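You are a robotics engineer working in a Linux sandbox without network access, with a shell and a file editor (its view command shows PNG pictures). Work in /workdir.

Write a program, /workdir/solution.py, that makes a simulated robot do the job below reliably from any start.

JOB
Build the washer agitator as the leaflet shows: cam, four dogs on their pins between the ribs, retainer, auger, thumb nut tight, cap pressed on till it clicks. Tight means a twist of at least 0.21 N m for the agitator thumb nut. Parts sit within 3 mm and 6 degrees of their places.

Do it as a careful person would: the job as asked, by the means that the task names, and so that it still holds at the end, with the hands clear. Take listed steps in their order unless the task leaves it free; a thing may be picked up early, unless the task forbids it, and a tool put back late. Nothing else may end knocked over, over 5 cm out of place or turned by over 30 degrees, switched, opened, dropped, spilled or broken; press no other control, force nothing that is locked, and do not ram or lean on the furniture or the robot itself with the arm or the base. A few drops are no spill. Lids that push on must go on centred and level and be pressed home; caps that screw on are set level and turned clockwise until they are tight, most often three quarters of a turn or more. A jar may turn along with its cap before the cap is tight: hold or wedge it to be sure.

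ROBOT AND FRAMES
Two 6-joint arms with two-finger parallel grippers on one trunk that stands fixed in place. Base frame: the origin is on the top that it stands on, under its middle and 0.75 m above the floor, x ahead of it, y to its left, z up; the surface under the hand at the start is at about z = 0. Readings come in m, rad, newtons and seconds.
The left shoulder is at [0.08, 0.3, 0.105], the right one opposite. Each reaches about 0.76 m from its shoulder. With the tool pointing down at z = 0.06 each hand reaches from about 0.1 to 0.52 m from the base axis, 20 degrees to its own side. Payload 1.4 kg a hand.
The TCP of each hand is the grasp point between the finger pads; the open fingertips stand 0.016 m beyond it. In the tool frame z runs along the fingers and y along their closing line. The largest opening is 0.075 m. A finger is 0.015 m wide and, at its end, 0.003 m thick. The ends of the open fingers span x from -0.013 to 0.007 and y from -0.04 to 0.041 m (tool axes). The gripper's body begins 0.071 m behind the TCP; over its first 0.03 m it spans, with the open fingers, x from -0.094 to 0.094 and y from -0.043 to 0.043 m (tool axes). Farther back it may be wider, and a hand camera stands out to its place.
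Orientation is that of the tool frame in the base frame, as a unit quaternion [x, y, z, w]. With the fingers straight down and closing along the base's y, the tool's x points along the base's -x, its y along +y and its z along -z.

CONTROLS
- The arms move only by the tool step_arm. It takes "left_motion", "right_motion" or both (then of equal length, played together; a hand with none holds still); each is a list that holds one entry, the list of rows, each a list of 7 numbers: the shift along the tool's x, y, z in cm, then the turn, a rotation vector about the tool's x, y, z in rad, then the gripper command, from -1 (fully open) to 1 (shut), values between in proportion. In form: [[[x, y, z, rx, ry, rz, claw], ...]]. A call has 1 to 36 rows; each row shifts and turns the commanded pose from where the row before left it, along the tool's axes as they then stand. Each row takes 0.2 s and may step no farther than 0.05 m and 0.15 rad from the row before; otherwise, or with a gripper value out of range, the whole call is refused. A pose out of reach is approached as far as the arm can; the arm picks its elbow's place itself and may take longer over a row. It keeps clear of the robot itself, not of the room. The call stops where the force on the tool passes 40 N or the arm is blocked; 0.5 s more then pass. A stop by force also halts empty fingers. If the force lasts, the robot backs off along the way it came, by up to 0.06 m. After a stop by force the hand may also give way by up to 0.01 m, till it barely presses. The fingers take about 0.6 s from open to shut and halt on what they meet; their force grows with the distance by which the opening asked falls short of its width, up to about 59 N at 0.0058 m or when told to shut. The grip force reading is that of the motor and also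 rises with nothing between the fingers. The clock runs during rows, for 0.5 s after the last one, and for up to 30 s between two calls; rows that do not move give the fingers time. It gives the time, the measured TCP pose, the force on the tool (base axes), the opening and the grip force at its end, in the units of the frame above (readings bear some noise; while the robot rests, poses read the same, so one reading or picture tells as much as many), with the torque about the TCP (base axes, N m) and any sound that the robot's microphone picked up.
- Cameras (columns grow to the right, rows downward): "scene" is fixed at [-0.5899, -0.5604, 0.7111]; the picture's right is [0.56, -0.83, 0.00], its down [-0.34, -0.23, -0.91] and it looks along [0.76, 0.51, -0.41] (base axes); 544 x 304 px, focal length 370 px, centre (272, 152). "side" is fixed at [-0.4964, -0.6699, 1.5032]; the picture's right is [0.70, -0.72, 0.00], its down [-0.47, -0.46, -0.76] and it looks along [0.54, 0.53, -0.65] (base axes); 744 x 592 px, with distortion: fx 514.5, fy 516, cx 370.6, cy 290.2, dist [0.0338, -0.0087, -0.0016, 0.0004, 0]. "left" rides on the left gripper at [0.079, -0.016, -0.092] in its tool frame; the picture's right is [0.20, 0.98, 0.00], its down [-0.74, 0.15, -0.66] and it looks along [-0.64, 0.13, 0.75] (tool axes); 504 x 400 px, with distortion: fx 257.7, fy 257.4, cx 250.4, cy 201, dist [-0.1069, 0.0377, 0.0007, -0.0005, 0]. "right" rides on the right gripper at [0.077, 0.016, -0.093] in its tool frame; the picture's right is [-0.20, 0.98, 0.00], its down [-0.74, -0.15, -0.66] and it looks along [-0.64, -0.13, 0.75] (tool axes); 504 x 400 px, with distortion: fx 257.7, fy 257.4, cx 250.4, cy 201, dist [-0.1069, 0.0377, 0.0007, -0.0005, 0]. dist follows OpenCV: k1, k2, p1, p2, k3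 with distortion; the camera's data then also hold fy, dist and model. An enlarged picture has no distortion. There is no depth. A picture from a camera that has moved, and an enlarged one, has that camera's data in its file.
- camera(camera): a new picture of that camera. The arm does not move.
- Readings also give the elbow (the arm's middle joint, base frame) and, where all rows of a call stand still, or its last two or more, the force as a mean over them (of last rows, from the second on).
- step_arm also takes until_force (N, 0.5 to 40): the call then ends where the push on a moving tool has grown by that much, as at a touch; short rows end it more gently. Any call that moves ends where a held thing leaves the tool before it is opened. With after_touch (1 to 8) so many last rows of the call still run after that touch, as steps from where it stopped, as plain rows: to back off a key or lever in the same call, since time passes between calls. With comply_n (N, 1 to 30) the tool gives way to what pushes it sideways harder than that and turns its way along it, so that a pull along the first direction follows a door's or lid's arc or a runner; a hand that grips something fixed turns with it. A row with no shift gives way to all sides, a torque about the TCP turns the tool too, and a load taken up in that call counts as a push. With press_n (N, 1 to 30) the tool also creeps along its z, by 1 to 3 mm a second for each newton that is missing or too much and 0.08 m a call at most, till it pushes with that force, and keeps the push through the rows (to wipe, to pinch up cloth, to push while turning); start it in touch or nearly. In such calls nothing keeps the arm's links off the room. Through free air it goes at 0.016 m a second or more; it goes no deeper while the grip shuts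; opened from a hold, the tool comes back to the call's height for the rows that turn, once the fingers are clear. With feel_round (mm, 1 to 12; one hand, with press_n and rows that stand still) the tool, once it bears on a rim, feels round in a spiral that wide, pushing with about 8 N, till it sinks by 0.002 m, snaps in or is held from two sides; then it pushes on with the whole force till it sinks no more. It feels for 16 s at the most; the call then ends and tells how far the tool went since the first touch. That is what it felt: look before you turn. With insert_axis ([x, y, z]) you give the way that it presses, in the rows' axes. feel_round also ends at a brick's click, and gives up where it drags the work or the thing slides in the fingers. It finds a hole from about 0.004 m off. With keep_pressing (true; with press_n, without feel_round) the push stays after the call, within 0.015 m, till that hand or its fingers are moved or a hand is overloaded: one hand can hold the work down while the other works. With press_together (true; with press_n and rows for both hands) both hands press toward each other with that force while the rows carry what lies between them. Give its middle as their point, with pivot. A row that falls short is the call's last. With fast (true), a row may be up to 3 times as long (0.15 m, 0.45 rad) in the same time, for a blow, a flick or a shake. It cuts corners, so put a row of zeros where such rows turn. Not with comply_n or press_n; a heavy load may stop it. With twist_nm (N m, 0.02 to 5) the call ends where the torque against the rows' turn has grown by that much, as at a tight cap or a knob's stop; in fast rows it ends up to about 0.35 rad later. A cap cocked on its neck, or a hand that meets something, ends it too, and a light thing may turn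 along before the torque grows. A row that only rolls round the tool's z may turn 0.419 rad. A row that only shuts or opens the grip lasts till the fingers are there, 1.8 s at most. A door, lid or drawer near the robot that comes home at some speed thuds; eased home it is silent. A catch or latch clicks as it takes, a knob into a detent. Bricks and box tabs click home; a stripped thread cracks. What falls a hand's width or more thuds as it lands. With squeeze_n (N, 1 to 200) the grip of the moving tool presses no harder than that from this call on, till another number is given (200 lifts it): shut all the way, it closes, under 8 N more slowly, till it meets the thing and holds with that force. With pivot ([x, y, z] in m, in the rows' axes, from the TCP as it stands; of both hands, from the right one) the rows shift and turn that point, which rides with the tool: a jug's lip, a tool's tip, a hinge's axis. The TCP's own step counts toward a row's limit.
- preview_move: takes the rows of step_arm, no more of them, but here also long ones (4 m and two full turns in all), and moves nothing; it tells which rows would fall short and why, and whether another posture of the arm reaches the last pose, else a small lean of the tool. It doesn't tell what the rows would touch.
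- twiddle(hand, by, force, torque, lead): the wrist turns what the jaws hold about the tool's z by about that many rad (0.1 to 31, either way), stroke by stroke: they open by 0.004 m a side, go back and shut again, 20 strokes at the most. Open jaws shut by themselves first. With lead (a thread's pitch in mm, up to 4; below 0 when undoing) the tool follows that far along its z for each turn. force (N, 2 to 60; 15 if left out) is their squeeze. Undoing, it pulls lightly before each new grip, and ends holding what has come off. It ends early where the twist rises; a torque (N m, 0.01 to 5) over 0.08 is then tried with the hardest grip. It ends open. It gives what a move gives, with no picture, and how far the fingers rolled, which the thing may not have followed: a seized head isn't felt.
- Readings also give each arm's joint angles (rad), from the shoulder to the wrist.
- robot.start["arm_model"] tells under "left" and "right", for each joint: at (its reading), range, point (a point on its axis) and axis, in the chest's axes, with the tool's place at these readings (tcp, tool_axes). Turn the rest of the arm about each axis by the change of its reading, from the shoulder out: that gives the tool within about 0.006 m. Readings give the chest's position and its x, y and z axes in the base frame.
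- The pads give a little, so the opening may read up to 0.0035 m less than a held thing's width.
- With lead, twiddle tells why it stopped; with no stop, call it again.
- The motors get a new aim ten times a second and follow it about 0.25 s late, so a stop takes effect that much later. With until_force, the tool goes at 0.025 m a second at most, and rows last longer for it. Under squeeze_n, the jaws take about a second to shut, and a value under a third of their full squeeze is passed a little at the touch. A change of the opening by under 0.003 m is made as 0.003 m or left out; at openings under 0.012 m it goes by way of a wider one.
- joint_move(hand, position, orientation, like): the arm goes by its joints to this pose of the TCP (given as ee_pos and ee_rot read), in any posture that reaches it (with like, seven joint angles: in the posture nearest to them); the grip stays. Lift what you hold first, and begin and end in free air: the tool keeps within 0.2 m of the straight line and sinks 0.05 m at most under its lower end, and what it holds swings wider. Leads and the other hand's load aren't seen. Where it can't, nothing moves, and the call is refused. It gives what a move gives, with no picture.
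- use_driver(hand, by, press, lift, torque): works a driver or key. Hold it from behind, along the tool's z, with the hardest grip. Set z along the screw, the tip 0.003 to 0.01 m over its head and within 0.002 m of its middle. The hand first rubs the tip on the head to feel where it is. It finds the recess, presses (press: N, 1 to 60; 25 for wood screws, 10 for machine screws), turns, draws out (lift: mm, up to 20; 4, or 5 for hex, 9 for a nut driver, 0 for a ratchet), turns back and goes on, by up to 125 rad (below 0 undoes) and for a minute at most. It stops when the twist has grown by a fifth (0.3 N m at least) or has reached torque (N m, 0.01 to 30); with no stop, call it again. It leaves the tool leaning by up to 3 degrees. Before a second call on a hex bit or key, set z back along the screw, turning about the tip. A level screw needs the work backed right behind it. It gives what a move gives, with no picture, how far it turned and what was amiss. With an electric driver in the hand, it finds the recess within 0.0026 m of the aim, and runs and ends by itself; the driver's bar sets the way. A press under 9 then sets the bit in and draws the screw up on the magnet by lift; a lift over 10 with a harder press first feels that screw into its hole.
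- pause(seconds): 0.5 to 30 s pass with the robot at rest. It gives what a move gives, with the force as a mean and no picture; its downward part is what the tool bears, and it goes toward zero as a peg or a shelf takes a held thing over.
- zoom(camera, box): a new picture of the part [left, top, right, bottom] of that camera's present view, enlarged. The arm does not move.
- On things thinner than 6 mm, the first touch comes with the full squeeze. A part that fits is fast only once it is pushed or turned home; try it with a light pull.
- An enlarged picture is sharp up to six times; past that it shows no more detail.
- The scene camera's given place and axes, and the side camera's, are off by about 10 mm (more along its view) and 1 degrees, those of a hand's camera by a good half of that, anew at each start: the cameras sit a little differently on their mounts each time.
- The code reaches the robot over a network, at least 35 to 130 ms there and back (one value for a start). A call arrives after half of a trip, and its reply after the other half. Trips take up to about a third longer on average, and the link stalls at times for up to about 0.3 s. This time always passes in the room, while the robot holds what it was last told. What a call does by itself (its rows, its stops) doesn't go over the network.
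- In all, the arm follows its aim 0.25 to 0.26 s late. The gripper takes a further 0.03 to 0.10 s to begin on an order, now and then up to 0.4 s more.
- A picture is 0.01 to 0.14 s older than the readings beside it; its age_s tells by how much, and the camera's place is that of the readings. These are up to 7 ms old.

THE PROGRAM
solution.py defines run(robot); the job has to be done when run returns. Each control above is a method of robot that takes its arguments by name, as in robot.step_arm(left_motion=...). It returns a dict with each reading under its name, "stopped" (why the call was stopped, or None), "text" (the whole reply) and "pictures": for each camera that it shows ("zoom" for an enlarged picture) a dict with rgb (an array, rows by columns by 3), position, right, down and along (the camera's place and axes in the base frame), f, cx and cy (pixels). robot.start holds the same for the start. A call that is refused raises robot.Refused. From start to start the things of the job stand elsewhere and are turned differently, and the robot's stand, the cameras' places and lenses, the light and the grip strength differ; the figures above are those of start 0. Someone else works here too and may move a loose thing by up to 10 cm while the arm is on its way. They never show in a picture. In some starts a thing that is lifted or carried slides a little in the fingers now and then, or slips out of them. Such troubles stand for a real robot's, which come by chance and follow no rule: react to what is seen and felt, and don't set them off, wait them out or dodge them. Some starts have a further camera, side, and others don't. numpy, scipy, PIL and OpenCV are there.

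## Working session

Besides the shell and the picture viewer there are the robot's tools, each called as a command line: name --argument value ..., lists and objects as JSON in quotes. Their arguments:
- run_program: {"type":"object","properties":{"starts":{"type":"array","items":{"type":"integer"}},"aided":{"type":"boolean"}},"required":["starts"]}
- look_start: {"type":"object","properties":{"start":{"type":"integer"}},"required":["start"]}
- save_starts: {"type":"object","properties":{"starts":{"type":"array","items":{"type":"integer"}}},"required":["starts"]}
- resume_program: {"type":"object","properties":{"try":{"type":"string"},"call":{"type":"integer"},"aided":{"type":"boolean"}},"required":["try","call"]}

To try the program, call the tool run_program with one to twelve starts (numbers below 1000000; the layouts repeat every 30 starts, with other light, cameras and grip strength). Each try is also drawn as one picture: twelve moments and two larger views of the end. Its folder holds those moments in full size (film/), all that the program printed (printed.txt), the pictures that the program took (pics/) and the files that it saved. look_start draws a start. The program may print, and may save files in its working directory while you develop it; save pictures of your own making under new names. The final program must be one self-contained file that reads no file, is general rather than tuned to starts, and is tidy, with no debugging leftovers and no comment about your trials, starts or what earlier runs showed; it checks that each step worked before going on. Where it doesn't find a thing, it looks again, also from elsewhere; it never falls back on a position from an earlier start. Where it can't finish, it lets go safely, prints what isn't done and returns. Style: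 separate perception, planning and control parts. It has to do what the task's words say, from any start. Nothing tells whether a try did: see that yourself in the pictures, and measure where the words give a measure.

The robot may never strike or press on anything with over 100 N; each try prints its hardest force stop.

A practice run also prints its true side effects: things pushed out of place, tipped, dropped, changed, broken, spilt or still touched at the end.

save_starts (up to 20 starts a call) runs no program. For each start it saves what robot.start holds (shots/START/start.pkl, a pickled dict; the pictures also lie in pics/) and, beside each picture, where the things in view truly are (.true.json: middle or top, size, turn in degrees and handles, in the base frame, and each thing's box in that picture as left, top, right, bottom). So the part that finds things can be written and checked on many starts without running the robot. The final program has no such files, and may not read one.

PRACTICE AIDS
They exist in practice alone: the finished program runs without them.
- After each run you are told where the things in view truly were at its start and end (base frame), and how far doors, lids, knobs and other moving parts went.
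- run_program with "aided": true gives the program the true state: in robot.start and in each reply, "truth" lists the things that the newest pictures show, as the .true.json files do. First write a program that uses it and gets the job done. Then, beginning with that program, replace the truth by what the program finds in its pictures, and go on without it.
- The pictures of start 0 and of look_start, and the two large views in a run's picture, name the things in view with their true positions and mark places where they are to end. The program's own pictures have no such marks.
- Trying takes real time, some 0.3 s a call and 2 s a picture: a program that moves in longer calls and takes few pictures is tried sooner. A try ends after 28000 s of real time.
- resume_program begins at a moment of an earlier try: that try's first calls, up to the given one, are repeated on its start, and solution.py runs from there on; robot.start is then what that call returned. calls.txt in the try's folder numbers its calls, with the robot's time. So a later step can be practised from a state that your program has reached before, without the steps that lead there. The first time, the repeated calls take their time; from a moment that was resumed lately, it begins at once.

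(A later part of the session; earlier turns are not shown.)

run_program --starts '[132,133,134,135,136,137,138,139,140,141,142,143]'

```text
start 132: the program ran to its end; ended at 1203 s after 784 calls; force stops 0; side effects: none; picture: runs/042_start132/film.png
truly, at the start (base frame, m): agitator base middle [0.204, -0.081, 0.076], turned 86.0 degrees; agitator cam middle [0.258, 0.314, 0.026], turned 16.0 degrees; agitator dog middle [0.347, 0.309, 0.015], turned 126.0 degrees; agitator dog middle [0.337, 0.274, 0.015], turned -7.0 degrees; agitator dog middle [0.331, 0.222, 0.015], turned -7.0 degrees; agitator dog middle [0.324, 0.171, 0.015], turned -7.0 degrees; dog retainer middle [0.254, 0.198, 0.017], turned -6.0 degrees; agitator auger middle [0.312, -0.394, 0.05], turned -97.0 degrees; agitator thumb nut middle [0.276, -0.484, 0.016], turned -15.0 degrees; agitator cap middle [0.342, -0.511, 0.024], turned -97.0 degrees; auger parts board middle [0.307, -0.434, 0.006], turned -97.0 degrees; dog parts board middle [0.281, 0.254, 0.006], turned -97.0 degrees; dish sponge middle [0.558, 0.237, 0.016]; spray bottle trigger middle [0.501, -0.377, 0.225], turned to -0.0 degrees (shut 0.0, open 20.0); carrot top middle [0.514, -0.517, 0.012], turned -151.0 degrees; spray bottle middle [0.534, -0.394, 0.135], turned -27.0 degrees
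truly, at the end (base frame, m): agitator base middle [0.204, -0.081, 0.076], turned 86.0 degrees; agitator cam middle [0.204, -0.081, 0.09], turned 162.0 degrees; agitator dog middle [0.172, -0.078, 0.085], turned -124.0 degrees; agitator dog middle [0.2, -0.112, 0.085], turned -33.0 degrees; agitator dog middle [0.207, -0.049, 0.085], turned 147.0 degrees; agitator dog middle [0.234, -0.084, 0.085], turned 57.0 degrees; dog retainer middle [0.203, -0.081, 0.102], turned -43.0 degrees; agitator auger middle [0.204, -0.08, 0.1], turned 57.0 degrees; agitator thumb nut middle [0.204, -0.081, 0.15], turned -168.0 degrees; agitator cap middle [0.204, -0.08, 0.15], turned -1.0 degrees; auger parts board middle [0.307, -0.434, 0.006], turned -97.0 degrees; dog parts board middle [0.281, 0.254, 0.006], turned -97.0 degrees; spray bottle trigger middle [0.501, -0.377, 0.225], turned to -0.0 degrees (shut 0.0, open 20.0); spray bottle middle [0.534, -0.394, 0.135], turned -27.0 degrees; carrot top middle [0.514, -0.517, 0.012], turned -151.0 degrees; dish sponge middle [0.558, 0.237, 0.016]
truly, parts that move: spray bottle trigger turns from 0 (shut) to 20 (open) degrees: -0 at the start, -0 to -0 on the way, -0 at the end
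Trying to fit the cam: the cam is not where it was.
The agitator is built.

start 133: the program ran to its end; ended at 1150 s after 790 calls; force stops 0; side effects: none; picture: runs/042_start133/film.png
truly, at the start (base frame, m): agitator base middle [0.222, -0.084, 0.076], turned -111.0 degrees; agitator cam middle [0.276, 0.353, 0.026], turned -90.0 degrees; agitator dog middle [0.373, 0.373, 0.015], turned 0.0 degrees; agitator dog middle [0.373, 0.321, 0.015], turned 0.0 degrees; agitator dog middle [0.373, 0.269, 0.015], turned 0.0 degrees; agitator dog middle [0.379, 0.234, 0.015], turned -176.0 degrees; dog retainer middle [0.296, 0.248, 0.017], turned 79.0 degrees; agitator auger middle [0.304, -0.345, 0.05], turned -88.0 degrees; agitator thumb nut middle [0.264, -0.461, 0.016], turned -88.0 degrees; agitator cap middle [0.352, -0.455, 0.024], turned -88.0 degrees; dog parts board middle [0.32, 0.295, 0.006], turned -90.0 degrees; dish sponge middle [0.57, 0.257, 0.016]; spray bottle trigger middle [0.537, -0.319, 0.225], turned to -0.0 degrees (shut 0.0, open 20.0); spray bottle middle [0.574, -0.319, 0.135], turned 0.0 degrees; auger parts board middle [0.306, -0.385, 0.006], turned -88.0 degrees; washing machine agitator leaflet middle [0.546, -0.054, 0.133], turned -89.0 degrees
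truly, at the end (base frame, m): agitator base middle [0.222, -0.084, 0.076], turned -112.0 degrees; agitator cam middle [0.222, -0.084, 0.09], turned -84.0 degrees; agitator dog middle [0.253, -0.075, 0.085], turned 80.0 degrees; agitator dog middle [0.232, -0.114, 0.085], turned -9.0 degrees; agitator dog middle [0.213, -0.055, 0.085], turned 171.0 degrees; agitator dog middle [0.193, -0.094, 0.085], turned -99.0 degrees; dog retainer middle [0.223, -0.084, 0.102], turned 63.0 degrees; agitator auger middle [0.222, -0.084, 0.1], turned 66.0 degrees; agitator thumb nut middle [0.222, -0.084, 0.15], turned -95.0 degrees; agitator cap middle [0.222, -0.084, 0.15], turned -56.0 degrees; auger parts board middle [0.306, -0.385, 0.006], turned -88.0 degrees; dog parts board middle [0.32, 0.295, 0.006], turned -90.0 degrees; spray bottle trigger middle [0.537, -0.319, 0.225], turned to -0.0 degrees (shut 0.0, open 20.0); spray bottle middle [0.574, -0.319, 0.135], turned 0.0 degrees; carrot top middle [0.53, -0.46, 0.012], turned -159.0 degrees; celery stub middle [0.524, -0.501, 0.012], turned -39.0 degrees
truly, parts that move: spray bottle trigger turns from 0 (shut) to 20 (open) degrees: -0 at the start, -0 to -0 on the way, -0 at the end
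The agitator is built.

start 134: the program ran to its end; ended at 1180 s after 763 calls; force stops 0; side effects: none; picture: runs/042_start134/film.png
truly, at the start (base frame, m): agitator base middle [0.205, -0.094, 0.076], turned 174.0 degrees; agitator cam middle [0.226, 0.353, 0.026], turned -90.0 degrees; agitator dog middle [0.323, 0.373, 0.015], turned 0.0 degrees; agitator dog middle [0.323, 0.321, 0.015], turned 0.0 degrees; agitator dog middle [0.337, 0.283, 0.015], turned 41.0 degrees; agitator dog middle [0.323, 0.217, 0.015], turned 0.0 degrees; dog retainer middle [0.226, 0.237, 0.017], turned -90.0 degrees; agitator auger middle [0.294, -0.359, 0.05], turned -104.0 degrees; agitator thumb nut middle [0.224, -0.459, 0.016], turned -104.0 degrees; agitator cap middle [0.31, -0.478, 0.024], turned -104.0 degrees; auger parts board middle [0.284, -0.398, 0.006], turned -104.0 degrees; dog parts board middle [0.27, 0.295, 0.006], turned -90.0 degrees; dish sponge middle [0.57, 0.296, 0.016]; spray bottle middle [0.492, -0.364, 0.135], turned -6.0 degrees; carrot top middle [0.54, -0.486, 0.012], turned -158.0 degrees; celery stub middle [0.535, -0.528, 0.012], turned -38.0 degrees
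truly, at the end (base frame, m): agitator base middle [0.205, -0.094, 0.076], turned 174.0 degrees; agitator cam middle [0.205, -0.095, 0.09], turned -116.0 degrees; agitator dog middle [0.198, -0.125, 0.085], turned -41.0 degrees; agitator dog middle [0.213, -0.064, 0.085], turned 140.0 degrees; agitator dog middle [0.175, -0.088, 0.085], turned -131.0 degrees; dog retainer middle [0.206, -0.095, 0.102], turned -66.0 degrees; agitator auger middle [0.205, -0.094, 0.1], turned 72.0 degrees; agitator thumb nut middle [0.205, -0.094, 0.15], turned -80.0 degrees; agitator cap middle [0.205, -0.094, 0.15], turned 45.0 degrees; spray bottle trigger middle [0.455, -0.361, 0.225], turned to -0.0 degrees (shut 0.0, open 20.0); auger parts board middle [0.284, -0.398, 0.006], turned -104.0 degrees; dog parts board middle [0.27, 0.295, 0.006], turned -90.0 degrees; spray bottle middle [0.492, -0.364, 0.135], turned -6.0 degrees; carrot top middle [0.54, -0.486, 0.012], turned -158.0 degrees; dish sponge middle [0.57, 0.296, 0.016]; celery stub middle [0.535, -0.528, 0.012], turned -38.0 degrees
truly, parts that move: spray bottle trigger turns from 0 (shut) to 20 (open) degrees: -0 at the start, -0 to -0 on the way, -0 at the end
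Trying to fit the retainer: the retainer is not where it was.
The agitator is built.

start 135: the program ran to its end; ended at 1199 s after 814 calls; force stops 0; side effects: none; picture: runs/042_start135/film.png
truly, at the start (base frame, m): agitator base middle [0.283, -0.106, 0.076], turned -94.0 degrees; agitator cam middle [0.276, 0.353, 0.026], turned -90.0 degrees; agitator dog middle [0.373, 0.373, 0.015], turned 0.0 degrees; agitator dog middle [0.373, 0.321, 0.015], turned 0.0 degrees; agitator dog middle [0.362, 0.287, 0.015], turned 29.0 degrees; agitator dog middle [0.373, 0.217, 0.015], turned 0.0 degrees; dog retainer middle [0.276, 0.237, 0.017], turned -90.0 degrees; agitator auger middle [0.348, -0.36, 0.05], turned -81.0 degrees; agitator thumb nut middle [0.321, -0.479, 0.016], turned -81.0 degrees; agitator cap middle [0.408, -0.464, 0.024], turned -81.0 degrees; dog parts board middle [0.32, 0.295, 0.006], turned -90.0 degrees; auger parts board middle [0.354, -0.399, 0.006], turned -81.0 degrees; spray bottle trigger middle [0.597, -0.323, 0.225], turned to -0.0 degrees (shut 0.0, open 20.0); spray bottle middle [0.632, -0.334, 0.135], turned -16.0 degrees; dish sponge middle [0.628, 0.267, 0.016]; carrot top middle [0.567, -0.496, 0.012], turned -142.0 degrees
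truly, at the end (base frame, m): agitator base middle [0.33, -0.178, 0.076], turned -98.0 degrees; agitator cam middle [0.329, -0.178, 0.09], turned 4.0 degrees; agitator dog middle [0.321, -0.148, 0.085], turned 169.0 degrees; agitator dog middle [0.299, -0.186, 0.085], turned -102.0 degrees; agitator dog middle [0.338, -0.208, 0.085], turned -11.0 degrees; agitator dog middle [0.36, -0.169, 0.085], turned 79.0 degrees; dog retainer middle [0.329, -0.177, 0.102], turned 177.0 degrees; agitator auger middle [0.329, -0.178, 0.1], turned -114.0 degrees; agitator thumb nut middle [0.33, -0.178, 0.15], turned -38.0 degrees; agitator cap middle [0.329, -0.178, 0.15], turned -58.0 degrees; dog parts board middle [0.32, 0.295, 0.006], turned -90.0 degrees; auger parts board middle [0.354, -0.399, 0.006], turned -81.0 degrees; spray bottle trigger middle [0.597, -0.323, 0.225], turned to -0.0 degrees (shut 0.0, open 20.0); carrot top middle [0.567, -0.496, 0.012], turned -142.0 degrees; spray bottle middle [0.632, -0.334, 0.135], turned -16.0 degrees; celery stub middle [0.573, -0.538, 0.012], turned -22.0 degrees
truly, parts that move: spray bottle trigger turns from 0 (shut) to 20 (open) degrees: -0 at the start, -0 to -0 on the way, -0 at the end; pizza box left back ear turns from 90 (shut) to 0 (open) degrees: 0 at the start, 0 to 0 on the way, 0 at the end; pizza box lid turns from 90 (shut) to 0 (open) degrees: 0 at the start, 0 to 0 on the way, 0 at the end; pizza box back wall turns from 90 (shut) to 0 (open) degrees: -0 at the start, -0 to -0 on the way, -0 at the end
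The agitator is built.

start 136: the program ran to its end; ended at 1187 s after 783 calls; force stops 0; side effects: none; picture: runs/042_start136/film.png
truly, at the start (base frame, m): agitator base middle [0.296, -0.204, 0.076], turned -95.0 degrees; agitator cam middle [0.276, 0.253, 0.026], turned -90.0 degrees; agitator dog middle [0.373, 0.273, 0.015], turned 0.0 degrees; agitator dog middle [0.373, 0.221, 0.015], turned 0.0 degrees; agitator dog middle [0.373, 0.169, 0.015], turned 0.0 degrees; agitator dog middle [0.373, 0.117, 0.015], turned 0.0 degrees; dog retainer middle [0.276, 0.137, 0.017], turned -90.0 degrees; agitator auger middle [0.282, -0.451, 0.05], turned -75.0 degrees; agitator thumb nut middle [0.268, -0.572, 0.016], turned -75.0 degrees; agitator cap middle [0.353, -0.548, 0.024], turned -75.0 degrees; dog parts board middle [0.32, 0.195, 0.006], turned -90.0 degrees; dish sponge middle [0.567, 0.19, 0.016]; washing machine agitator leaflet middle [0.586, -0.134, 0.133], turned -87.0 degrees; auger parts board middle [0.292, -0.489, 0.006], turned -75.0 degrees; spray bottle middle [0.613, -0.444, 0.135], turned -27.0 degrees; carrot top middle [0.539, -0.618, 0.012], turned -170.0 degrees
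truly, at the end (base frame, m): agitator base middle [0.296, -0.204, 0.076], turned -95.0 degrees; agitator cam middle [0.296, -0.204, 0.09], turned 64.0 degrees; agitator dog middle [0.303, -0.174, 0.085], turned 139.0 degrees; agitator dog middle [0.265, -0.196, 0.085], turned -130.0 degrees; agitator dog middle [0.288, -0.234, 0.085], turned -41.0 degrees; agitator dog middle [0.327, -0.211, 0.085], turned 47.0 degrees; dog retainer middle [0.295, -0.203, 0.102], turned -140.0 degrees; agitator auger middle [0.296, -0.204, 0.1], turned 70.0 degrees; agitator thumb nut middle [0.296, -0.204, 0.15], turned 8.0 degrees; agitator cap middle [0.296, -0.204, 0.15], turned -14.0 degrees; auger parts board middle [0.292, -0.489, 0.006], turned -75.0 degrees; dog parts board middle [0.32, 0.195, 0.006], turned -90.0 degrees; spray bottle trigger middle [0.58, -0.427, 0.225], turned to -0.0 degrees (shut 0.0, open 20.0); spray bottle middle [0.613, -0.444, 0.135], turned -27.0 degrees; dish sponge middle [0.567, 0.19, 0.016]; washing machine agitator leaflet middle [0.586, -0.134, 0.133], turned -87.0 degrees
truly, parts that move: spray bottle trigger turns from 0 (shut) to 20 (open) degrees: -0 at the start, -0 to -0 on the way, -0 at the end
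Trying to fit dog 2: the left arm was stopped: stopped in row 14 (left hand): the held thing left the tool; the commanded pose is now the measured one.
The agitator is built.

start 137: the program ran to its end; ended at 1144 s after 753 calls; force stops 0; side effects: none; picture: runs/042_start137/film.png
truly, at the start (base frame, m): agitator base middle [0.241, -0.086, 0.076], turned -70.0 degrees; agitator cam middle [0.276, 0.353, 0.026], turned -90.0 degrees; agitator dog middle [0.373, 0.373, 0.015], turned 0.0 degrees; agitator dog middle [0.373, 0.321, 0.015], turned 0.0 degrees; agitator dog middle [0.393, 0.268, 0.015], turned -114.0 degrees; agitator dog middle [0.373, 0.217, 0.015], turned 0.0 degrees; dog retainer middle [0.276, 0.237, 0.017], turned -90.0 degrees; agitator auger middle [0.298, -0.367, 0.05], turned -71.0 degrees; agitator thumb nut middle [0.289, -0.477, 0.016], turned 147.0 degrees; agitator cap middle [0.377, -0.458, 0.024], turned -71.0 degrees; dog parts board middle [0.32, 0.295, 0.006], turned -90.0 degrees; spray bottle middle [0.57, -0.33, 0.135], turned 25.0 degrees; spray bottle trigger middle [0.537, -0.345, 0.225], turned to -0.0 degrees (shut 0.0, open 20.0); auger parts board middle [0.311, -0.405, 0.006], turned -71.0 degrees; dish sponge middle [0.572, 0.279, 0.016]; carrot top middle [0.553, -0.529, 0.012], turned -165.0 degrees
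truly, at the end (base frame, m): agitator base middle [0.241, -0.086, 0.076], turned -70.0 degrees; agitator cam middle [0.241, -0.085, 0.09], turned 51.0 degrees; agitator dog middle [0.214, -0.071, 0.085], turned -144.0 degrees; agitator dog middle [0.226, -0.113, 0.085], turned -59.0 degrees; agitator dog middle [0.256, -0.057, 0.085], turned 124.0 degrees; agitator dog middle [0.27, -0.1, 0.085], turned 35.0 degrees; dog retainer middle [0.242, -0.085, 0.102], turned -115.0 degrees; agitator auger middle [0.241, -0.086, 0.1], turned -86.0 degrees; agitator thumb nut middle [0.241, -0.086, 0.15], turned -5.0 degrees; agitator cap middle [0.241, -0.086, 0.15], turned -25.0 degrees; auger parts board middle [0.311, -0.405, 0.006], turned -71.0 degrees; dog parts board middle [0.32, 0.295, 0.006], turned -90.0 degrees; spray bottle trigger middle [0.537, -0.345, 0.225], turned to -0.0 degrees (shut 0.0, open 20.0); spray bottle middle [0.57, -0.33, 0.135], turned 25.0 degrees; dish sponge middle [0.572, 0.279, 0.016]; carrot top middle [0.553, -0.529, 0.012], turned -165.0 degrees
truly, parts that move: spray bottle trigger turns from 0 (shut) to 20 (open) degrees: -0 at the start, -0 to -0 on the way, -0 at the end
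The agitator is built.

start 138: the program ran to its end; ended at 1073 s after 747 calls; force stops 0; side effects: none; picture: runs/042_start138/film.png
truly, at the start (base frame, m): agitator base middle [0.179, -0.084, 0.076], turned -99.0 degrees; agitator cam middle [0.227, 0.3, 0.026], turned -89.0 degrees; agitator dog middle [0.323, 0.322, 0.015], turned 1.0 degrees; agitator dog middle [0.324, 0.27, 0.015], turned 1.0 degrees; agitator dog middle [0.325, 0.218, 0.015], turned 1.0 degrees; agitator dog middle [0.327, 0.166, 0.015], turned 1.0 degrees; dog retainer middle [0.23, 0.172, 0.017], turned -23.0 degrees; agitator auger middle [0.296, -0.359, 0.05], turned -95.0 degrees; agitator thumb nut middle [0.254, -0.45, 0.016], turned 126.0 degrees; agitator cap middle [0.329, -0.474, 0.024], turned -95.0 degrees; dog parts board middle [0.272, 0.243, 0.006], turned -89.0 degrees; spray bottle trigger middle [0.523, -0.384, 0.225], turned to -0.0 degrees (shut 0.0, open 20.0); auger parts board middle [0.292, -0.399, 0.006], turned -95.0 degrees; spray bottle middle [0.56, -0.382, 0.135], turned 3.0 degrees; dish sponge middle [0.6, 0.246, 0.016]; washing machine agitator leaflet middle [0.548, -0.07, 0.133], turned -92.0 degrees
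truly, at the end (base frame, m): agitator base middle [0.179, -0.084, 0.076], turned -99.0 degrees; agitator cam middle [0.179, -0.084, 0.09], turned 174.0 degrees; agitator dog middle [0.148, -0.088, 0.085], turned -109.0 degrees; agitator dog middle [0.182, -0.115, 0.085], turned -21.0 degrees; agitator dog middle [0.176, -0.053, 0.085], turned 159.0 degrees; agitator dog middle [0.209, -0.081, 0.085], turned 70.0 degrees; dog retainer middle [0.179, -0.084, 0.102], turned -39.0 degrees; agitator auger middle [0.179, -0.083, 0.1], turned -86.0 degrees; agitator thumb nut middle [0.179, -0.084, 0.15], turned 137.0 degrees; agitator cap middle [0.179, -0.083, 0.15], turned -8.0 degrees; auger parts board middle [0.292, -0.399, 0.006], turned -95.0 degrees; dog parts board middle [0.272, 0.243, 0.006], turned -89.0 degrees; spray bottle trigger middle [0.523, -0.384, 0.225], turned to -0.0 degrees (shut 0.0, open 20.0); spray bottle middle [0.56, -0.382, 0.135], turned 3.0 degrees; carrot top middle [0.506, -0.56, 0.012], turned -131.0 degrees; scrap saucer middle [0.526, -0.577, 0.01], turned 19.0 degrees
truly, parts that move: spray bottle trigger turns from 0 (shut) to 20 (open) degrees: -0 at the start, -0 to -0 on the way, -0 at the end
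The agitator is built.

start 139: the program ran to its end; ended at 1017 s after 725 calls; force stops 0; side effects: none; picture: runs/042_start139/film.png
truly, at the start (base frame, m): agitator base middle [0.229, -0.122, 0.076], turned 164.0 degrees; agitator cam middle [0.276, 0.253, 0.026], turned -90.0 degrees; agitator dog middle [0.373, 0.273, 0.015], turned 0.0 degrees; agitator dog middle [0.373, 0.221, 0.015], turned 0.0 degrees; agitator dog middle [0.373, 0.169, 0.015], turned 0.0 degrees; agitator dog middle [0.373, 0.117, 0.015], turned 0.0 degrees; dog retainer middle [0.276, 0.137, 0.017], turned -90.0 degrees; agitator auger middle [0.348, -0.45, 0.05], turned -107.0 degrees; agitator thumb nut middle [0.272, -0.545, 0.016], turned -107.0 degrees; agitator cap middle [0.356, -0.57, 0.024], turned -107.0 degrees; dog parts board middle [0.32, 0.195, 0.006], turned -90.0 degrees; spray bottle trigger middle [0.536, -0.428, 0.225], turned to -0.0 degrees (shut 0.0, open 20.0); spray bottle middle [0.572, -0.422, 0.135], turned 10.0 degrees; auger parts board middle [0.336, -0.488, 0.006], turned -107.0 degrees; dish sponge middle [0.596, 0.204, 0.016]; washing machine agitator leaflet middle [0.593, -0.115, 0.133], turned -86.0 degrees
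truly, at the end (base frame, m): agitator base middle [0.228, -0.122, 0.076], turned 164.0 degrees; agitator cam middle [0.228, -0.122, 0.09], turned 16.0 degrees; agitator dog middle [0.213, -0.094, 0.085], turned -180.0 degrees; agitator dog middle [0.256, -0.107, 0.085], turned 85.0 degrees; agitator dog middle [0.2, -0.136, 0.085], turned -90.0 degrees; agitator dog middle [0.243, -0.149, 0.085], turned 1.0 degrees; dog retainer middle [0.227, -0.122, 0.102], turned -89.0 degrees; agitator auger middle [0.228, -0.122, 0.1], turned -32.0 degrees; agitator thumb nut middle [0.228, -0.122, 0.15], turned -5.0 degrees; agitator cap middle [0.228, -0.122, 0.15], turned -45.0 degrees; auger parts board middle [0.336, -0.488, 0.006], turned -107.0 degrees; dog parts board middle [0.32, 0.195, 0.006], turned -90.0 degrees; spray bottle trigger middle [0.536, -0.428, 0.225], turned to -0.0 degrees (shut 0.0, open 20.0); spray bottle middle [0.572, -0.422, 0.135], turned 10.0 degrees; dish sponge middle [0.596, 0.204, 0.016]; washing machine agitator leaflet middle [0.593, -0.115, 0.133], turned -86.0 degrees
truly, parts that move: spray bottle trigger turns from 0 (shut) to 20 (open) degrees: -0 at the start, -0 to -0 on the way, -0 at the end; pizza box left back ear turns from 90 (shut) to 0 (open) degrees: 0 at the start, 0 to 0 on the way, 0 at the end; pizza box left side turns from 90 (shut) to 0 (open) degrees: 0 at the start, 0 to 0 on the way, 0 at the end; pizza box left lid wing turns from 90 (shut) to 0 (open) degrees: 0 at the start, 0 to 0 on the way, 0 at the end
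The agitator is built.

start 140: the program ran to its end; ended at 1049 s after 728 calls; force stops 0; side effects: none; picture: runs/042_start140/film.png
truly, at the start (base frame, m): agitator base middle [0.252, -0.163, 0.076], turned 97.0 degrees; agitator cam middle [0.304, 0.258, 0.026], turned -92.0 degrees; agitator dog middle [0.402, 0.274, 0.015], turned -2.0 degrees; agitator dog middle [0.416, 0.222, 0.015], turned -10.0 degrees; agitator dog middle [0.397, 0.17, 0.015], turned -2.0 degrees; agitator dog middle [0.395, 0.118, 0.015], turned -2.0 degrees; dog retainer middle [0.316, 0.138, 0.017], turned -11.0 degrees; agitator auger middle [0.345, -0.452, 0.05], turned -109.0 degrees; agitator thumb nut middle [0.291, -0.552, 0.016], turned -25.0 degrees; agitator cap middle [0.35, -0.572, 0.024], turned -109.0 degrees; auger parts board middle [0.332, -0.49, 0.006], turned -109.0 degrees; dog parts board middle [0.346, 0.199, 0.006], turned -92.0 degrees; dish sponge middle [0.57, 0.156, 0.016]; spray bottle trigger middle [0.549, -0.415, 0.225], turned to -0.0 degrees (shut 0.0, open 20.0); spray bottle middle [0.585, -0.415, 0.135], turned 0.0 degrees; carrot top middle [0.605, -0.554, 0.012], turned -161.0 degrees
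truly, at the end (base frame, m): agitator base middle [0.251, -0.163, 0.076], turned 97.0 degrees; agitator cam middle [0.251, -0.163, 0.09], turned 136.0 degrees; agitator dog middle [0.224, -0.146, 0.085], turned -149.0 degrees; agitator dog middle [0.234, -0.19, 0.085], turned -62.0 degrees; agitator dog middle [0.267, -0.137, 0.085], turned 119.0 degrees; agitator dog middle [0.277, -0.18, 0.085], turned 29.0 degrees; dog retainer middle [0.25, -0.163, 0.102], turned -63.0 degrees; agitator auger middle [0.251, -0.163, 0.1], turned -53.0 degrees; agitator thumb nut middle [0.251, -0.163, 0.15], turned 29.0 degrees; agitator cap middle [0.251, -0.163, 0.15], turned -27.0 degrees; auger parts board middle [0.332, -0.49, 0.006], turned -109.0 degrees; dog parts board middle [0.346, 0.199, 0.006], turned -92.0 degrees; spray bottle trigger middle [0.549, -0.415, 0.225], turned to -0.0 degrees (shut 0.0, open 20.0); spray bottle middle [0.585, -0.415, 0.135], turned 0.0 degrees; dish sponge middle [0.57, 0.156, 0.016]; washing machine agitator leaflet middle [0.606, -0.145, 0.133], turned -90.0 degrees
truly, parts that move: spray bottle trigger turns from 0 (shut) to 20 (open) degrees: -0 at the start, -0 to -0 on the way, -0 at the end
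The agitator is built.

start 141: the program ran to its end; ended at 1260 s after 827 calls; force stops 0; side effects: none; picture: runs/042_start141/film.png
truly, at the start (base frame, m): agitator base middle [0.321, -0.104, 0.076], turned -89.0 degrees; agitator cam middle [0.267, 0.357, 0.026], turned -92.0 degrees; agitator dog middle [0.365, 0.373, 0.015], turned -2.0 degrees; agitator dog middle [0.363, 0.321, 0.015], turned -2.0 degrees; agitator dog middle [0.374, 0.259, 0.015], turned 134.0 degrees; agitator dog middle [0.367, 0.216, 0.015], turned -174.0 degrees; dog retainer middle [0.263, 0.241, 0.017], turned -92.0 degrees; agitator auger middle [0.304, -0.333, 0.05], turned -76.0 degrees; agitator thumb nut middle [0.292, -0.471, 0.016], turned -76.0 degrees; agitator cap middle [0.374, -0.431, 0.024], turned -76.0 degrees; dog parts board middle [0.309, 0.297, 0.006], turned -92.0 degrees; auger parts board middle [0.314, -0.372, 0.006], turned -76.0 degrees; spray bottle trigger middle [0.588, -0.323, 0.225], turned to -0.0 degrees (shut 0.0, open 20.0); dish sponge middle [0.595, 0.313, 0.016]; spray bottle middle [0.618, -0.343, 0.135], turned -34.0 degrees; carrot top middle [0.563, -0.504, 0.012], turned -179.0 degrees
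truly, at the end (base frame, m): agitator base middle [0.32, -0.102, 0.076], turned -91.0 degrees; agitator cam middle [0.32, -0.103, 0.09], turned -104.0 degrees; agitator dog middle [0.289, -0.102, 0.085], turned -120.0 degrees; agitator dog middle [0.322, -0.071, 0.085], turned 150.0 degrees; agitator dog middle [0.352, -0.104, 0.085], turned 58.0 degrees; agitator dog middle [0.318, -0.134, 0.085], turned -33.0 degrees; dog retainer middle [0.321, -0.103, 0.102], turned 153.0 degrees; agitator auger middle [0.321, -0.102, 0.1], turned -107.0 degrees; agitator thumb nut middle [0.32, -0.102, 0.15], turned 80.0 degrees; agitator cap middle [0.321, -0.102, 0.15], turned -51.0 degrees; auger parts board middle [0.314, -0.372, 0.006], turned -76.0 degrees; dog parts board middle [0.309, 0.297, 0.006], turned -92.0 degrees; spray bottle trigger middle [0.588, -0.323, 0.225], turned to -0.0 degrees (shut 0.0, open 20.0); spray bottle middle [0.618, -0.343, 0.135], turned -34.0 degrees; dish sponge middle [0.595, 0.313, 0.016]; carrot top middle [0.563, -0.504, 0.012], turned -179.0 degrees
truly, parts that move: spray bottle trigger turns from 0 (shut) to 20 (open) degrees: -0 at the start, -0 to -0 on the way, -0 at the end
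The agitator is built.

start 142: the program ran to its end; ended at 1085 s after 742 calls; force stops 0; side effects: none; picture: runs/042_start142/film.png
truly, at the start (base frame, m): agitator base middle [0.217, -0.117, 0.076], turned -95.0 degrees; agitator cam middle [0.295, 0.248, 0.026], turned -83.0 degrees; agitator dog middle [0.385, 0.271, 0.015], turned 30.0 degrees; agitator dog middle [0.377, 0.223, 0.015], turned 9.0 degrees; agitator dog middle [0.385, 0.172, 0.015], turned 9.0 degrees; agitator dog middle [0.399, 0.113, 0.015], turned -64.0 degrees; dog retainer middle [0.305, 0.129, 0.017], turned 20.0 degrees; agitator auger middle [0.293, -0.466, 0.05], turned -71.0 degrees; agitator thumb nut middle [0.278, -0.574, 0.016], turned 130.0 degrees; agitator cap middle [0.371, -0.557, 0.024], turned -71.0 degrees; dog parts board middle [0.329, 0.19, 0.006], turned -81.0 degrees; dish sponge middle [0.56, 0.195, 0.016]; spray bottle middle [0.597, -0.427, 0.135], turned 21.0 degrees; spray bottle trigger middle [0.563, -0.441, 0.225], turned to -0.0 degrees (shut 0.0, open 20.0); auger parts board middle [0.306, -0.504, 0.006], turned -71.0 degrees; washing machine agitator leaflet middle [0.58, -0.105, 0.133], turned -91.0 degrees
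truly, at the end (base frame, m): agitator base middle [0.217, -0.117, 0.076], turned -95.0 degrees; agitator cam middle [0.217, -0.118, 0.09], turned 74.0 degrees; agitator dog middle [0.219, -0.087, 0.085], turned 149.0 degrees; agitator dog middle [0.248, -0.12, 0.085], turned 59.0 degrees; agitator dog middle [0.185, -0.115, 0.085], turned -123.0 degrees; agitator dog middle [0.214, -0.149, 0.085], turned -31.0 degrees; dog retainer middle [0.217, -0.118, 0.102], turned 43.0 degrees; agitator auger middle [0.217, -0.118, 0.1], turned -10.0 degrees; agitator thumb nut middle [0.217, -0.117, 0.15], turned -126.0 degrees; agitator cap middle [0.217, -0.118, 0.15], turned -14.0 degrees; auger parts board middle [0.306, -0.504, 0.006], turned -71.0 degrees; dog parts board middle [0.329, 0.19, 0.006], turned -81.0 degrees; spray bottle trigger middle [0.563, -0.441, 0.225], turned to -0.0 degrees (shut 0.0, open 20.0); spray bottle middle [0.597, -0.427, 0.135], turned 21.0 degrees; dish sponge middle [0.56, 0.195, 0.016]; washing machine agitator leaflet middle [0.58, -0.105, 0.133], turned -91.0 degrees
truly, parts that move: spray bottle trigger turns from 0 (shut) to 20 (open) degrees: -0 at the start, -0 to -0 on the way, -0 at the end
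The agitator is built.

start 143: the program ran to its end; ended at 1152 s after 810 calls; force stops 0; side effects: none; picture: runs/042_start143/film.png
truly, at the start (base frame, m): agitator base middle [0.255, -0.151, 0.076], turned 154.0 degrees; agitator cam middle [0.306, 0.259, 0.026], turned -103.0 degrees; agitator dog middle [0.394, 0.273, 0.015], turned 1.0 degrees; agitator dog middle [0.394, 0.221, 0.015], turned 1.0 degrees; agitator dog middle [0.395, 0.169, 0.015], turned 1.0 degrees; agitator dog middle [0.396, 0.117, 0.015], turned 1.0 degrees; dog retainer middle [0.299, 0.136, 0.017], turned -89.0 degrees; agitator auger middle [0.261, -0.454, 0.05], turned -64.0 degrees; agitator thumb nut middle [0.271, -0.576, 0.016], turned -64.0 degrees; agitator cap middle [0.35, -0.536, 0.024], turned -64.0 degrees; dog parts board middle [0.342, 0.195, 0.006], turned -89.0 degrees; dish sponge middle [0.601, 0.191, 0.016]; washing machine agitator leaflet middle [0.573, -0.109, 0.133], turned -93.0 degrees; spray bottle trigger middle [0.596, -0.416, 0.225], turned to -0.0 degrees (shut 0.0, open 20.0); auger parts board middle [0.278, -0.49, 0.006], turned -64.0 degrees; spray bottle middle [0.63, -0.43, 0.135], turned -23.0 degrees
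truly, at the end (base frame, m): agitator base middle [0.255, -0.151, 0.076], turned 154.0 degrees; agitator cam middle [0.254, -0.151, 0.09], turned 83.0 degrees; agitator dog middle [0.251, -0.12, 0.085], turned 158.0 degrees; agitator dog middle [0.285, -0.148, 0.085], turned 67.0 degrees; agitator dog middle [0.223, -0.152, 0.085], turned -114.0 degrees; agitator dog middle [0.257, -0.182, 0.085], turned -23.0 degrees; dog retainer middle [0.255, -0.15, 0.102], turned -105.0 degrees; agitator auger middle [0.255, -0.15, 0.1], turned -44.0 degrees; agitator thumb nut middle [0.255, -0.151, 0.15], turned 36.0 degrees; agitator cap middle [0.255, -0.15, 0.15], turned -24.0 degrees; auger parts board middle [0.278, -0.49, 0.006], turned -64.0 degrees; dog parts board middle [0.342, 0.195, 0.006], turned -89.0 degrees; spray bottle trigger middle [0.596, -0.416, 0.225], turned to -0.0 degrees (shut 0.0, open 20.0); spray bottle middle [0.63, -0.43, 0.135], turned -23.0 degrees; washing machine agitator leaflet middle [0.573, -0.109, 0.133], turned -93.0 degrees; dish sponge middle [0.601, 0.191, 0.016]
truly, parts that move: spray bottle trigger turns from 0 (shut) to 20 (open) degrees: -0 at the start, -0 to -0 on the way, -0 at the end; pizza box left back ear turns from 90 (shut) to 0 (open) degrees: 0 at the start, 0 to 0 on the way, 0 at the end; pizza box left side turns from 90 (shut) to 0 (open) degrees: 0 at the start, 0 to 0 on the way, 0 at the end; pizza box left front ear turns from 90 (shut) to 0 (open) degrees: -0 at the start, -0 to -0 on the way, -0 at the end; pizza box lid turns from 90 (shut) to 0 (open) degrees: 0 at the start, 0 to 0 on the way, 0 at the end; pizza box back wall turns from 90 (shut) to 0 (open) degrees: -0 at the start, -0 to -0 on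 the way, -0 at the end
Trying to fit dog 3: the dog is not where it was.
Trying to set the cap on: the right arm was stopped: stopped in row 4 (right hand): the held thing left the tool; the commanded pose is now the measured one.
The agitator is built.
```

```bash
cd /workdir; cat dev/dogyaw.py; ls runs | sed 's/_start.*//' | uniq -c | tail -12; for r in 036 037 038 040; do ls runs/${r}_*/truth.txt 2>/dev/null | wc -l; done; python3 dev/dogyaw.py 040 2>&1 | cut -c1-260 | head -60
```

```text
import re,sys,glob,numpy as np
for d in sorted(sum([glob.glob('/workdir/runs/%s*/truth.txt'%a) for a in sys.argv[1:]],[])):
    hist={};cam=None
    for l in open(d):
        c=int(l.split()[0][1:]);T=[(m[1].strip(),np.array(list(map(float,m.groups()[1:4]))),float(m[5])) for m in re.finditer(r'([a-z ]+) \[ *(-?\d+) +(-?\d+) +(-?\d+)\] y(-?[\d.]+)',l)]
        cams=[t for t in T if t[0].endswith('cam') and 88<t[1][2]<92]
        if not cams:continue
        _,p,y=cams[0]
        for n,q,yd in T:
            if n.endswith('dog') and 83<q[2]<87:
                k=int(round((np.degrees(np.arctan2(*(q-p)[1::-1]))-y-12)/90))%4
                e=(yd-y-75+45)%90-45
                h=hist.setdefault(k,[])
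                if not h or abs(h[-1][1]-e)>1.1:h.append((c,e))
    print(d.split('/')[3],' | '.join(' '.join('%d:%.0f'%x for x in h) for h in hist.values()))
     12 031
     12 032
     12 033
      1 034
     12 035
      1 036
     12 037
      1 038
     12 039
     12 040
      1 041
     12 042
0
12
1
12
040_start111 224:1 243:-1 324:-3 | 301:1 323:-1 | 498:0 | 577:0
040_start115 220:1 | 285:0 303:-2 | 367:0 | 444:-1
040_start122 202:0 | 266:-1 | 351:0 432:-2 | 432:0
040_start123 260:0 | 335:0 | 415:0 | 501:0
040_start124 207:-1 | 269:0 | 347:0 | 422:0
040_start125 208:-1 | 273:0 | 349:-1 | 430:0
040_start126 195:-1 | 261:0 | 326:-1 | 400:-1
040_start127 199:0 552:3 | 268:0 | 349:0 | 427:0
040_start128 209:-1 | 284:-1 429:1 | 359:-1 | 434:0
040_start129 206:0 557:2 | 272:0 557:-2 | 346:0 | 421:0
040_start130 203:-1 | 269:-1 | 333:0 | 412:0
040_start131 216:0 | 280:0 | 370:0 | 458:0
```

```bash
cd /workdir; cat src/25_kinds.py
```

```text
# ======================================================================================
# The parts
# ======================================================================================

Grasp = namedtuple("Grasp", "tool width")  # the tool's pose in the part's frame, and the width between the pads


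@dataclass(eq=False)
class Kind:
    name: str
    shape: list  # pieces; the first is the round body, with its origin at the middle of its foot
    colour: tuple  # ranges of hue, saturation and value, the table being white
    patch: tuple  # radius and height (mm) of a ring on its upper side that has this colour
    bulk: list  # cylinders that enclose it: x, y, radius, bottom, top (mm)
    period: int = 0  # degrees of turn after which it looks the same; 0 when round
    grasps: list = ()  # to fit it with,
    spare_grasps: list = ()  # further ones, only to move it from an awkward place,
    tipping_grasps: list = ()  # and ones to stand it up again
    upset: int = 40  # degrees by which it may be tilted and still be picked up
    count: int = 1

    @cached_property
    def skin(self):
        """Points over its surface."""
        rings = []
        for x, y, radius, bottom, top in np.array(self.bulk) * MM:
            rings += [ring(r, bottom, 6 + int(r / 0.0015)) + (x, y, 0) for r in np.arange(radius, 0, -0.012)]
            rings.append(ring(radius, top, 6 + int(radius / 0.0015)) + (x, y, 0))
        return np.vstack(rings)

    @cached_property
    def middle(self):
        return (self.skin.min(0) + self.skin.max(0)) / 2

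    @cached_property
    def radius(self):
        """Of a ball round its middle."""
        return norm(self.skin - self.middle).max()

    @cached_property
    def height(self):
        return self.skin[:, 2].max()

    @cached_property
    def symmetries(self):
        return ANY_TURN[::max(1, self.period // 15)]


def grasps(width, tip, pitches, headings=(0,), x=0):
    """Grasps from above whose fingertips end tip mm over the part's foot."""
    return [Grasp(frame((x * MM, 0, tip * MM)) @ hand_frame((0, 0, 0), heading * DEG, pitch * DEG)
                  @ frame(-5.5 * np.tan(abs(pitch) * DEG) * MM * UP - FINGERTIPS), width * MM)
            for heading in headings for pitch in pitches]


def slanted_grasps(width, middle, depth, pitches, headings=(0,), turn=(0, 0, 0)):
    """Grasps, all turned about the part's middle, whose fingertips end depth mm beyond that."""
    centre = frame(np.array(middle) * MM, np.array(turn) * DEG)
    return [Grasp(centre @ hand_frame((0, 0, 0), heading * DEG, pitch * DEG) @ frame(depth * MM * UP - FINGERTIPS),
                  width * MM) for heading in headings for pitch in pitches]


def stack(*tiers):
    """Coaxial cylinders from the foot up, each given by its radius and top."""
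    return [(0, 0, radius, 0, top) for radius, top in tiers]


LEANS = (-36, -28, -20, -10, 20, 30, 40)
FROM_THE_SIDE = (-90, -68, -60, -52, -45, 54, 60, 68, 75, 90)
FROM_BELOW = (-148, -142, -136, 144, 150, 156)
BASE = Kind("base", base_shape(), ((185, 240), (0.1, 0.6), (0.2, 0.85)), (80, 23),
            stack((100, 21), (88, 25), (75, 29), (62, 33), (49, 72), (5, 151))
            + [(x, y, 6, 0, z) for r, top in ((54, 55), (63, 52), (72, 49), (81, 45), (90, 39))
               for x, y, z in around(ring(r, top, 4), 45)],
            90, grasps(7.5, 128, (0, 10, 20, 30)), upset=0)
CAM = Kind("cam", cam_shape(), ((38, 62), (0.45, 1), (0.6, 2)), (38, 6),
           stack((43, 6), (11, 36)) + [(x, y, 2.6, 6, z) for x, y, z in np.vstack(
               by_each_pin([(0, 0, 15), (12.5, -7.9, 4), (12.5, 7.9, 4)]))],
           90, grasps(22, 21, (0, 9, 13, 18, 24), range(0, 90, 15)), grasps(22, 21, LEANS, range(0, 90, 30)))
DOG = Kind("dog", dog_shape(), ((205, 232), (0.5, 1), (0.45, 2)), (5.2, 14),
           [(0, 0, 7, 0, 14), (8, 0, 6.5, 0, 14), (15, 0, 6, 0, 14)], 360,
           grasps(26.8, 4, (0, 10), (90, 270), x=6.6),
           grasps(26.8, 4, LEANS, (90, 270), x=6.6) + grasps(13.6, 4, (0, 10, *LEANS), (0, 180), x=3),
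           slanted_grasps(26.8, (6.6, 0, 7), 1, FROM_THE_SIDE, (90, 270))
           + slanted_grasps(14, (9, 0, 7), 2, (-15, 15), (0, 180), (90, 0, 0))
           + slanted_grasps(14, (9, 0, 7), 2, (-15, 15), (0, 180), (-90, 0, 0)), upset=90, count=4)
RETAINER = Kind("retainer", retainer_shape(), ((0, 360), (0, 0.2), (0.35, 0.85)), (31, 3),
                stack((41, 3), (16, 17)), 0, grasps(32, 5.5, (0, 10, 17, 24)), grasps(32, 5.5, LEANS))
AUGER = Kind("auger", auger_shape(), ((0, 360), (0, 0.15), (0.8, 2)), (14, 84),
             stack((61, 42), (49, 50), (38, 60), (26, 84)), 360,
             grasps(52, 65, (20, 27, 34, 41), range(0, 360, 20)), grasps(52, 65, (-20, -10, 0, 10)))
NUT = Kind("thumb nut", nut_shape(), ((0, 360), (0, 0.45), (0, 0.36)), (7, 15),
           stack((14, 15)), 0, grasps(28, 4.5, (5, 10, 14, 18, 24, 30)), grasps(28, 4.5, (0, *LEANS)),
           slanted_grasps(28, (0, 0, 7.5), 3, FROM_THE_SIDE + FROM_BELOW)
           + slanted_grasps(15, (0, 0, 7.5), 6, (-15, 0, 15), (90, 270), (0, 90, 0)), upset=180)
CAP = Kind("cap", cap_shape(), ((168, 200), (0.4, 1), (0.3, 1.2)), (15, 31),
           stack((26.5, 31)), 0, grasps(52.5, 14, (0, 10, 17, 24)), grasps(52.5, 14, LEANS),
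           slanted_grasps(52.5, (0, 0, 13), 4, FROM_THE_SIDE + FROM_BELOW)
           + slanted_grasps(30, (0, 0, 15), 0, (-15, 0, 15), (90, 270), (0, 90, 0)), upset=180)
KINDS = [BASE, AUGER, CAM, RETAINER, CAP, DOG, NUT]  # in the order of their size

ANY_TURN = np.array([spin(angle * DEG) for angle in range(0, 360, 15)])
HUB_GRASPS = grasps(22, 25, (0, 10, 20))  # to turn the cam with the dogs on it
POKES = np.array([hand_frame((0, 0, 0), 0, pitch * DEG) @ frame(-FINGERTIPS) for pitch in (12, 18, 24)])  # to press
NUT_SEAT = 84 * MM  # over the auger's foot, when screwed home


class Fitting:
    """How a part goes onto its guide, in heights over its seat (mm).

    At clear it passes over the guide, at looks it is sighted together with it, at mouth the close fit begins.
    """

    def __init__(self, guide, seats, clear, looks, mouth):
        self.guide, self.seats = guide, seats
        self.clear, self.looks, self.mouth = clear * MM, np.array(looks) * MM, mouth * MM


FITTINGS = {
    CAM: Fitting(BASE, raised(ANY_TURN, 72 * MM), 93, (93, 83), 79),
    DOG: Fitting(CAM, DOG_SEATS, 30, (30, 20), 15.5),
    RETAINER: Fitting(CAM, raised(ANY_TURN, 21.5 * MM), 72, (72, 25), 14.5),
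    AUGER: Fitting(BASE, raised(ANY_TURN, 58 * MM), 107, (46,), 40),
    NUT: Fitting(AUGER, raised(ANY_TURN, NUT_SEAT + 6 * MM), 18, (18, 8), 3.5),
    CAP: Fitting(AUGER, raised(ANY_TURN, 77 * MM), 37, (37, 14), 7),
}


@dataclass(eq=False)
class Thing:
    kind: Kind
    pose: np.ndarray
    riders: list = field(default_factory=list)  # the parts that are fitted onto it

    @property
    def middle(self):
        return apply(self.pose, self.kind.middle)

    @property
    def ground(self):
        """The point under its middle at the height of its lowest point."""
        return np.r_[self.middle[:2], apply(resting(self.pose), self.kind.skin)[:, 2].min()]

    def move_to(self, pose):
        for rider in self.riders:
            rider.move_to(levelled(pose) @ inverse(levelled(self.pose)) @ rider.pose)
        self.pose = pose

    def with_riders(self):
        return [self] + [thing for rider in self.riders for thing in rider.with_riders()]


class Scene:
    """The things outside the hands. Of one that is sought, the pose only tells where to begin looking."""

    def __init__(self):
        sides = {BASE: -0.14, AUGER: -0.44, CAP: -0.44, NUT: -0.44, CAM: 0.27, RETAINER: 0.27, DOG: 0.27}
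        self.sought = [Thing(kind, frame((0.28, sides[kind], 0))) for kind in KINDS for _ in range(kind.count)]
        self.standing = []
        self.snags = []  # cylinders where the fingertips have come down on something unknown

    def things(self, *spared):
        return [thing for root in self.standing for thing in root.with_riders() if thing not in spared]

    def loose(self, kind):
        return [thing for thing in self.standing if thing.kind is kind]

    def fitted(self, kind):
        return [thing for base in self.loose(BASE) for thing in base.with_riders() if thing.kind is kind]

    def lose(self, thing):
        self.standing.remove(thing)
        self.sought.append(thing)

    def find(self, thing, pose):
        """Takes a sought thing to stand at a pose, turned as little as its looks allow."""
        thing.move_to(max(pose @ thing.kind.symmetries, key=lambda alike: np.trace(alike @ inverse(thing.pose))))
        self.sought.remove(thing)
        self.standing.append(thing)

    def correct(self, thing, pose):
        """Gives a thing its measured pose; all that it is built together with shifts along."""
        for root in self.standing:
            if thing in root.with_riders():
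                root.move_to(frame(offset(pose, thing.pose)[:3] * (1, 1, 0)) @ root.pose)
        thing.move_to(pose)

    def join(self, part, guide):
        self.standing.remove(part)
        guide.riders.append(part)
```

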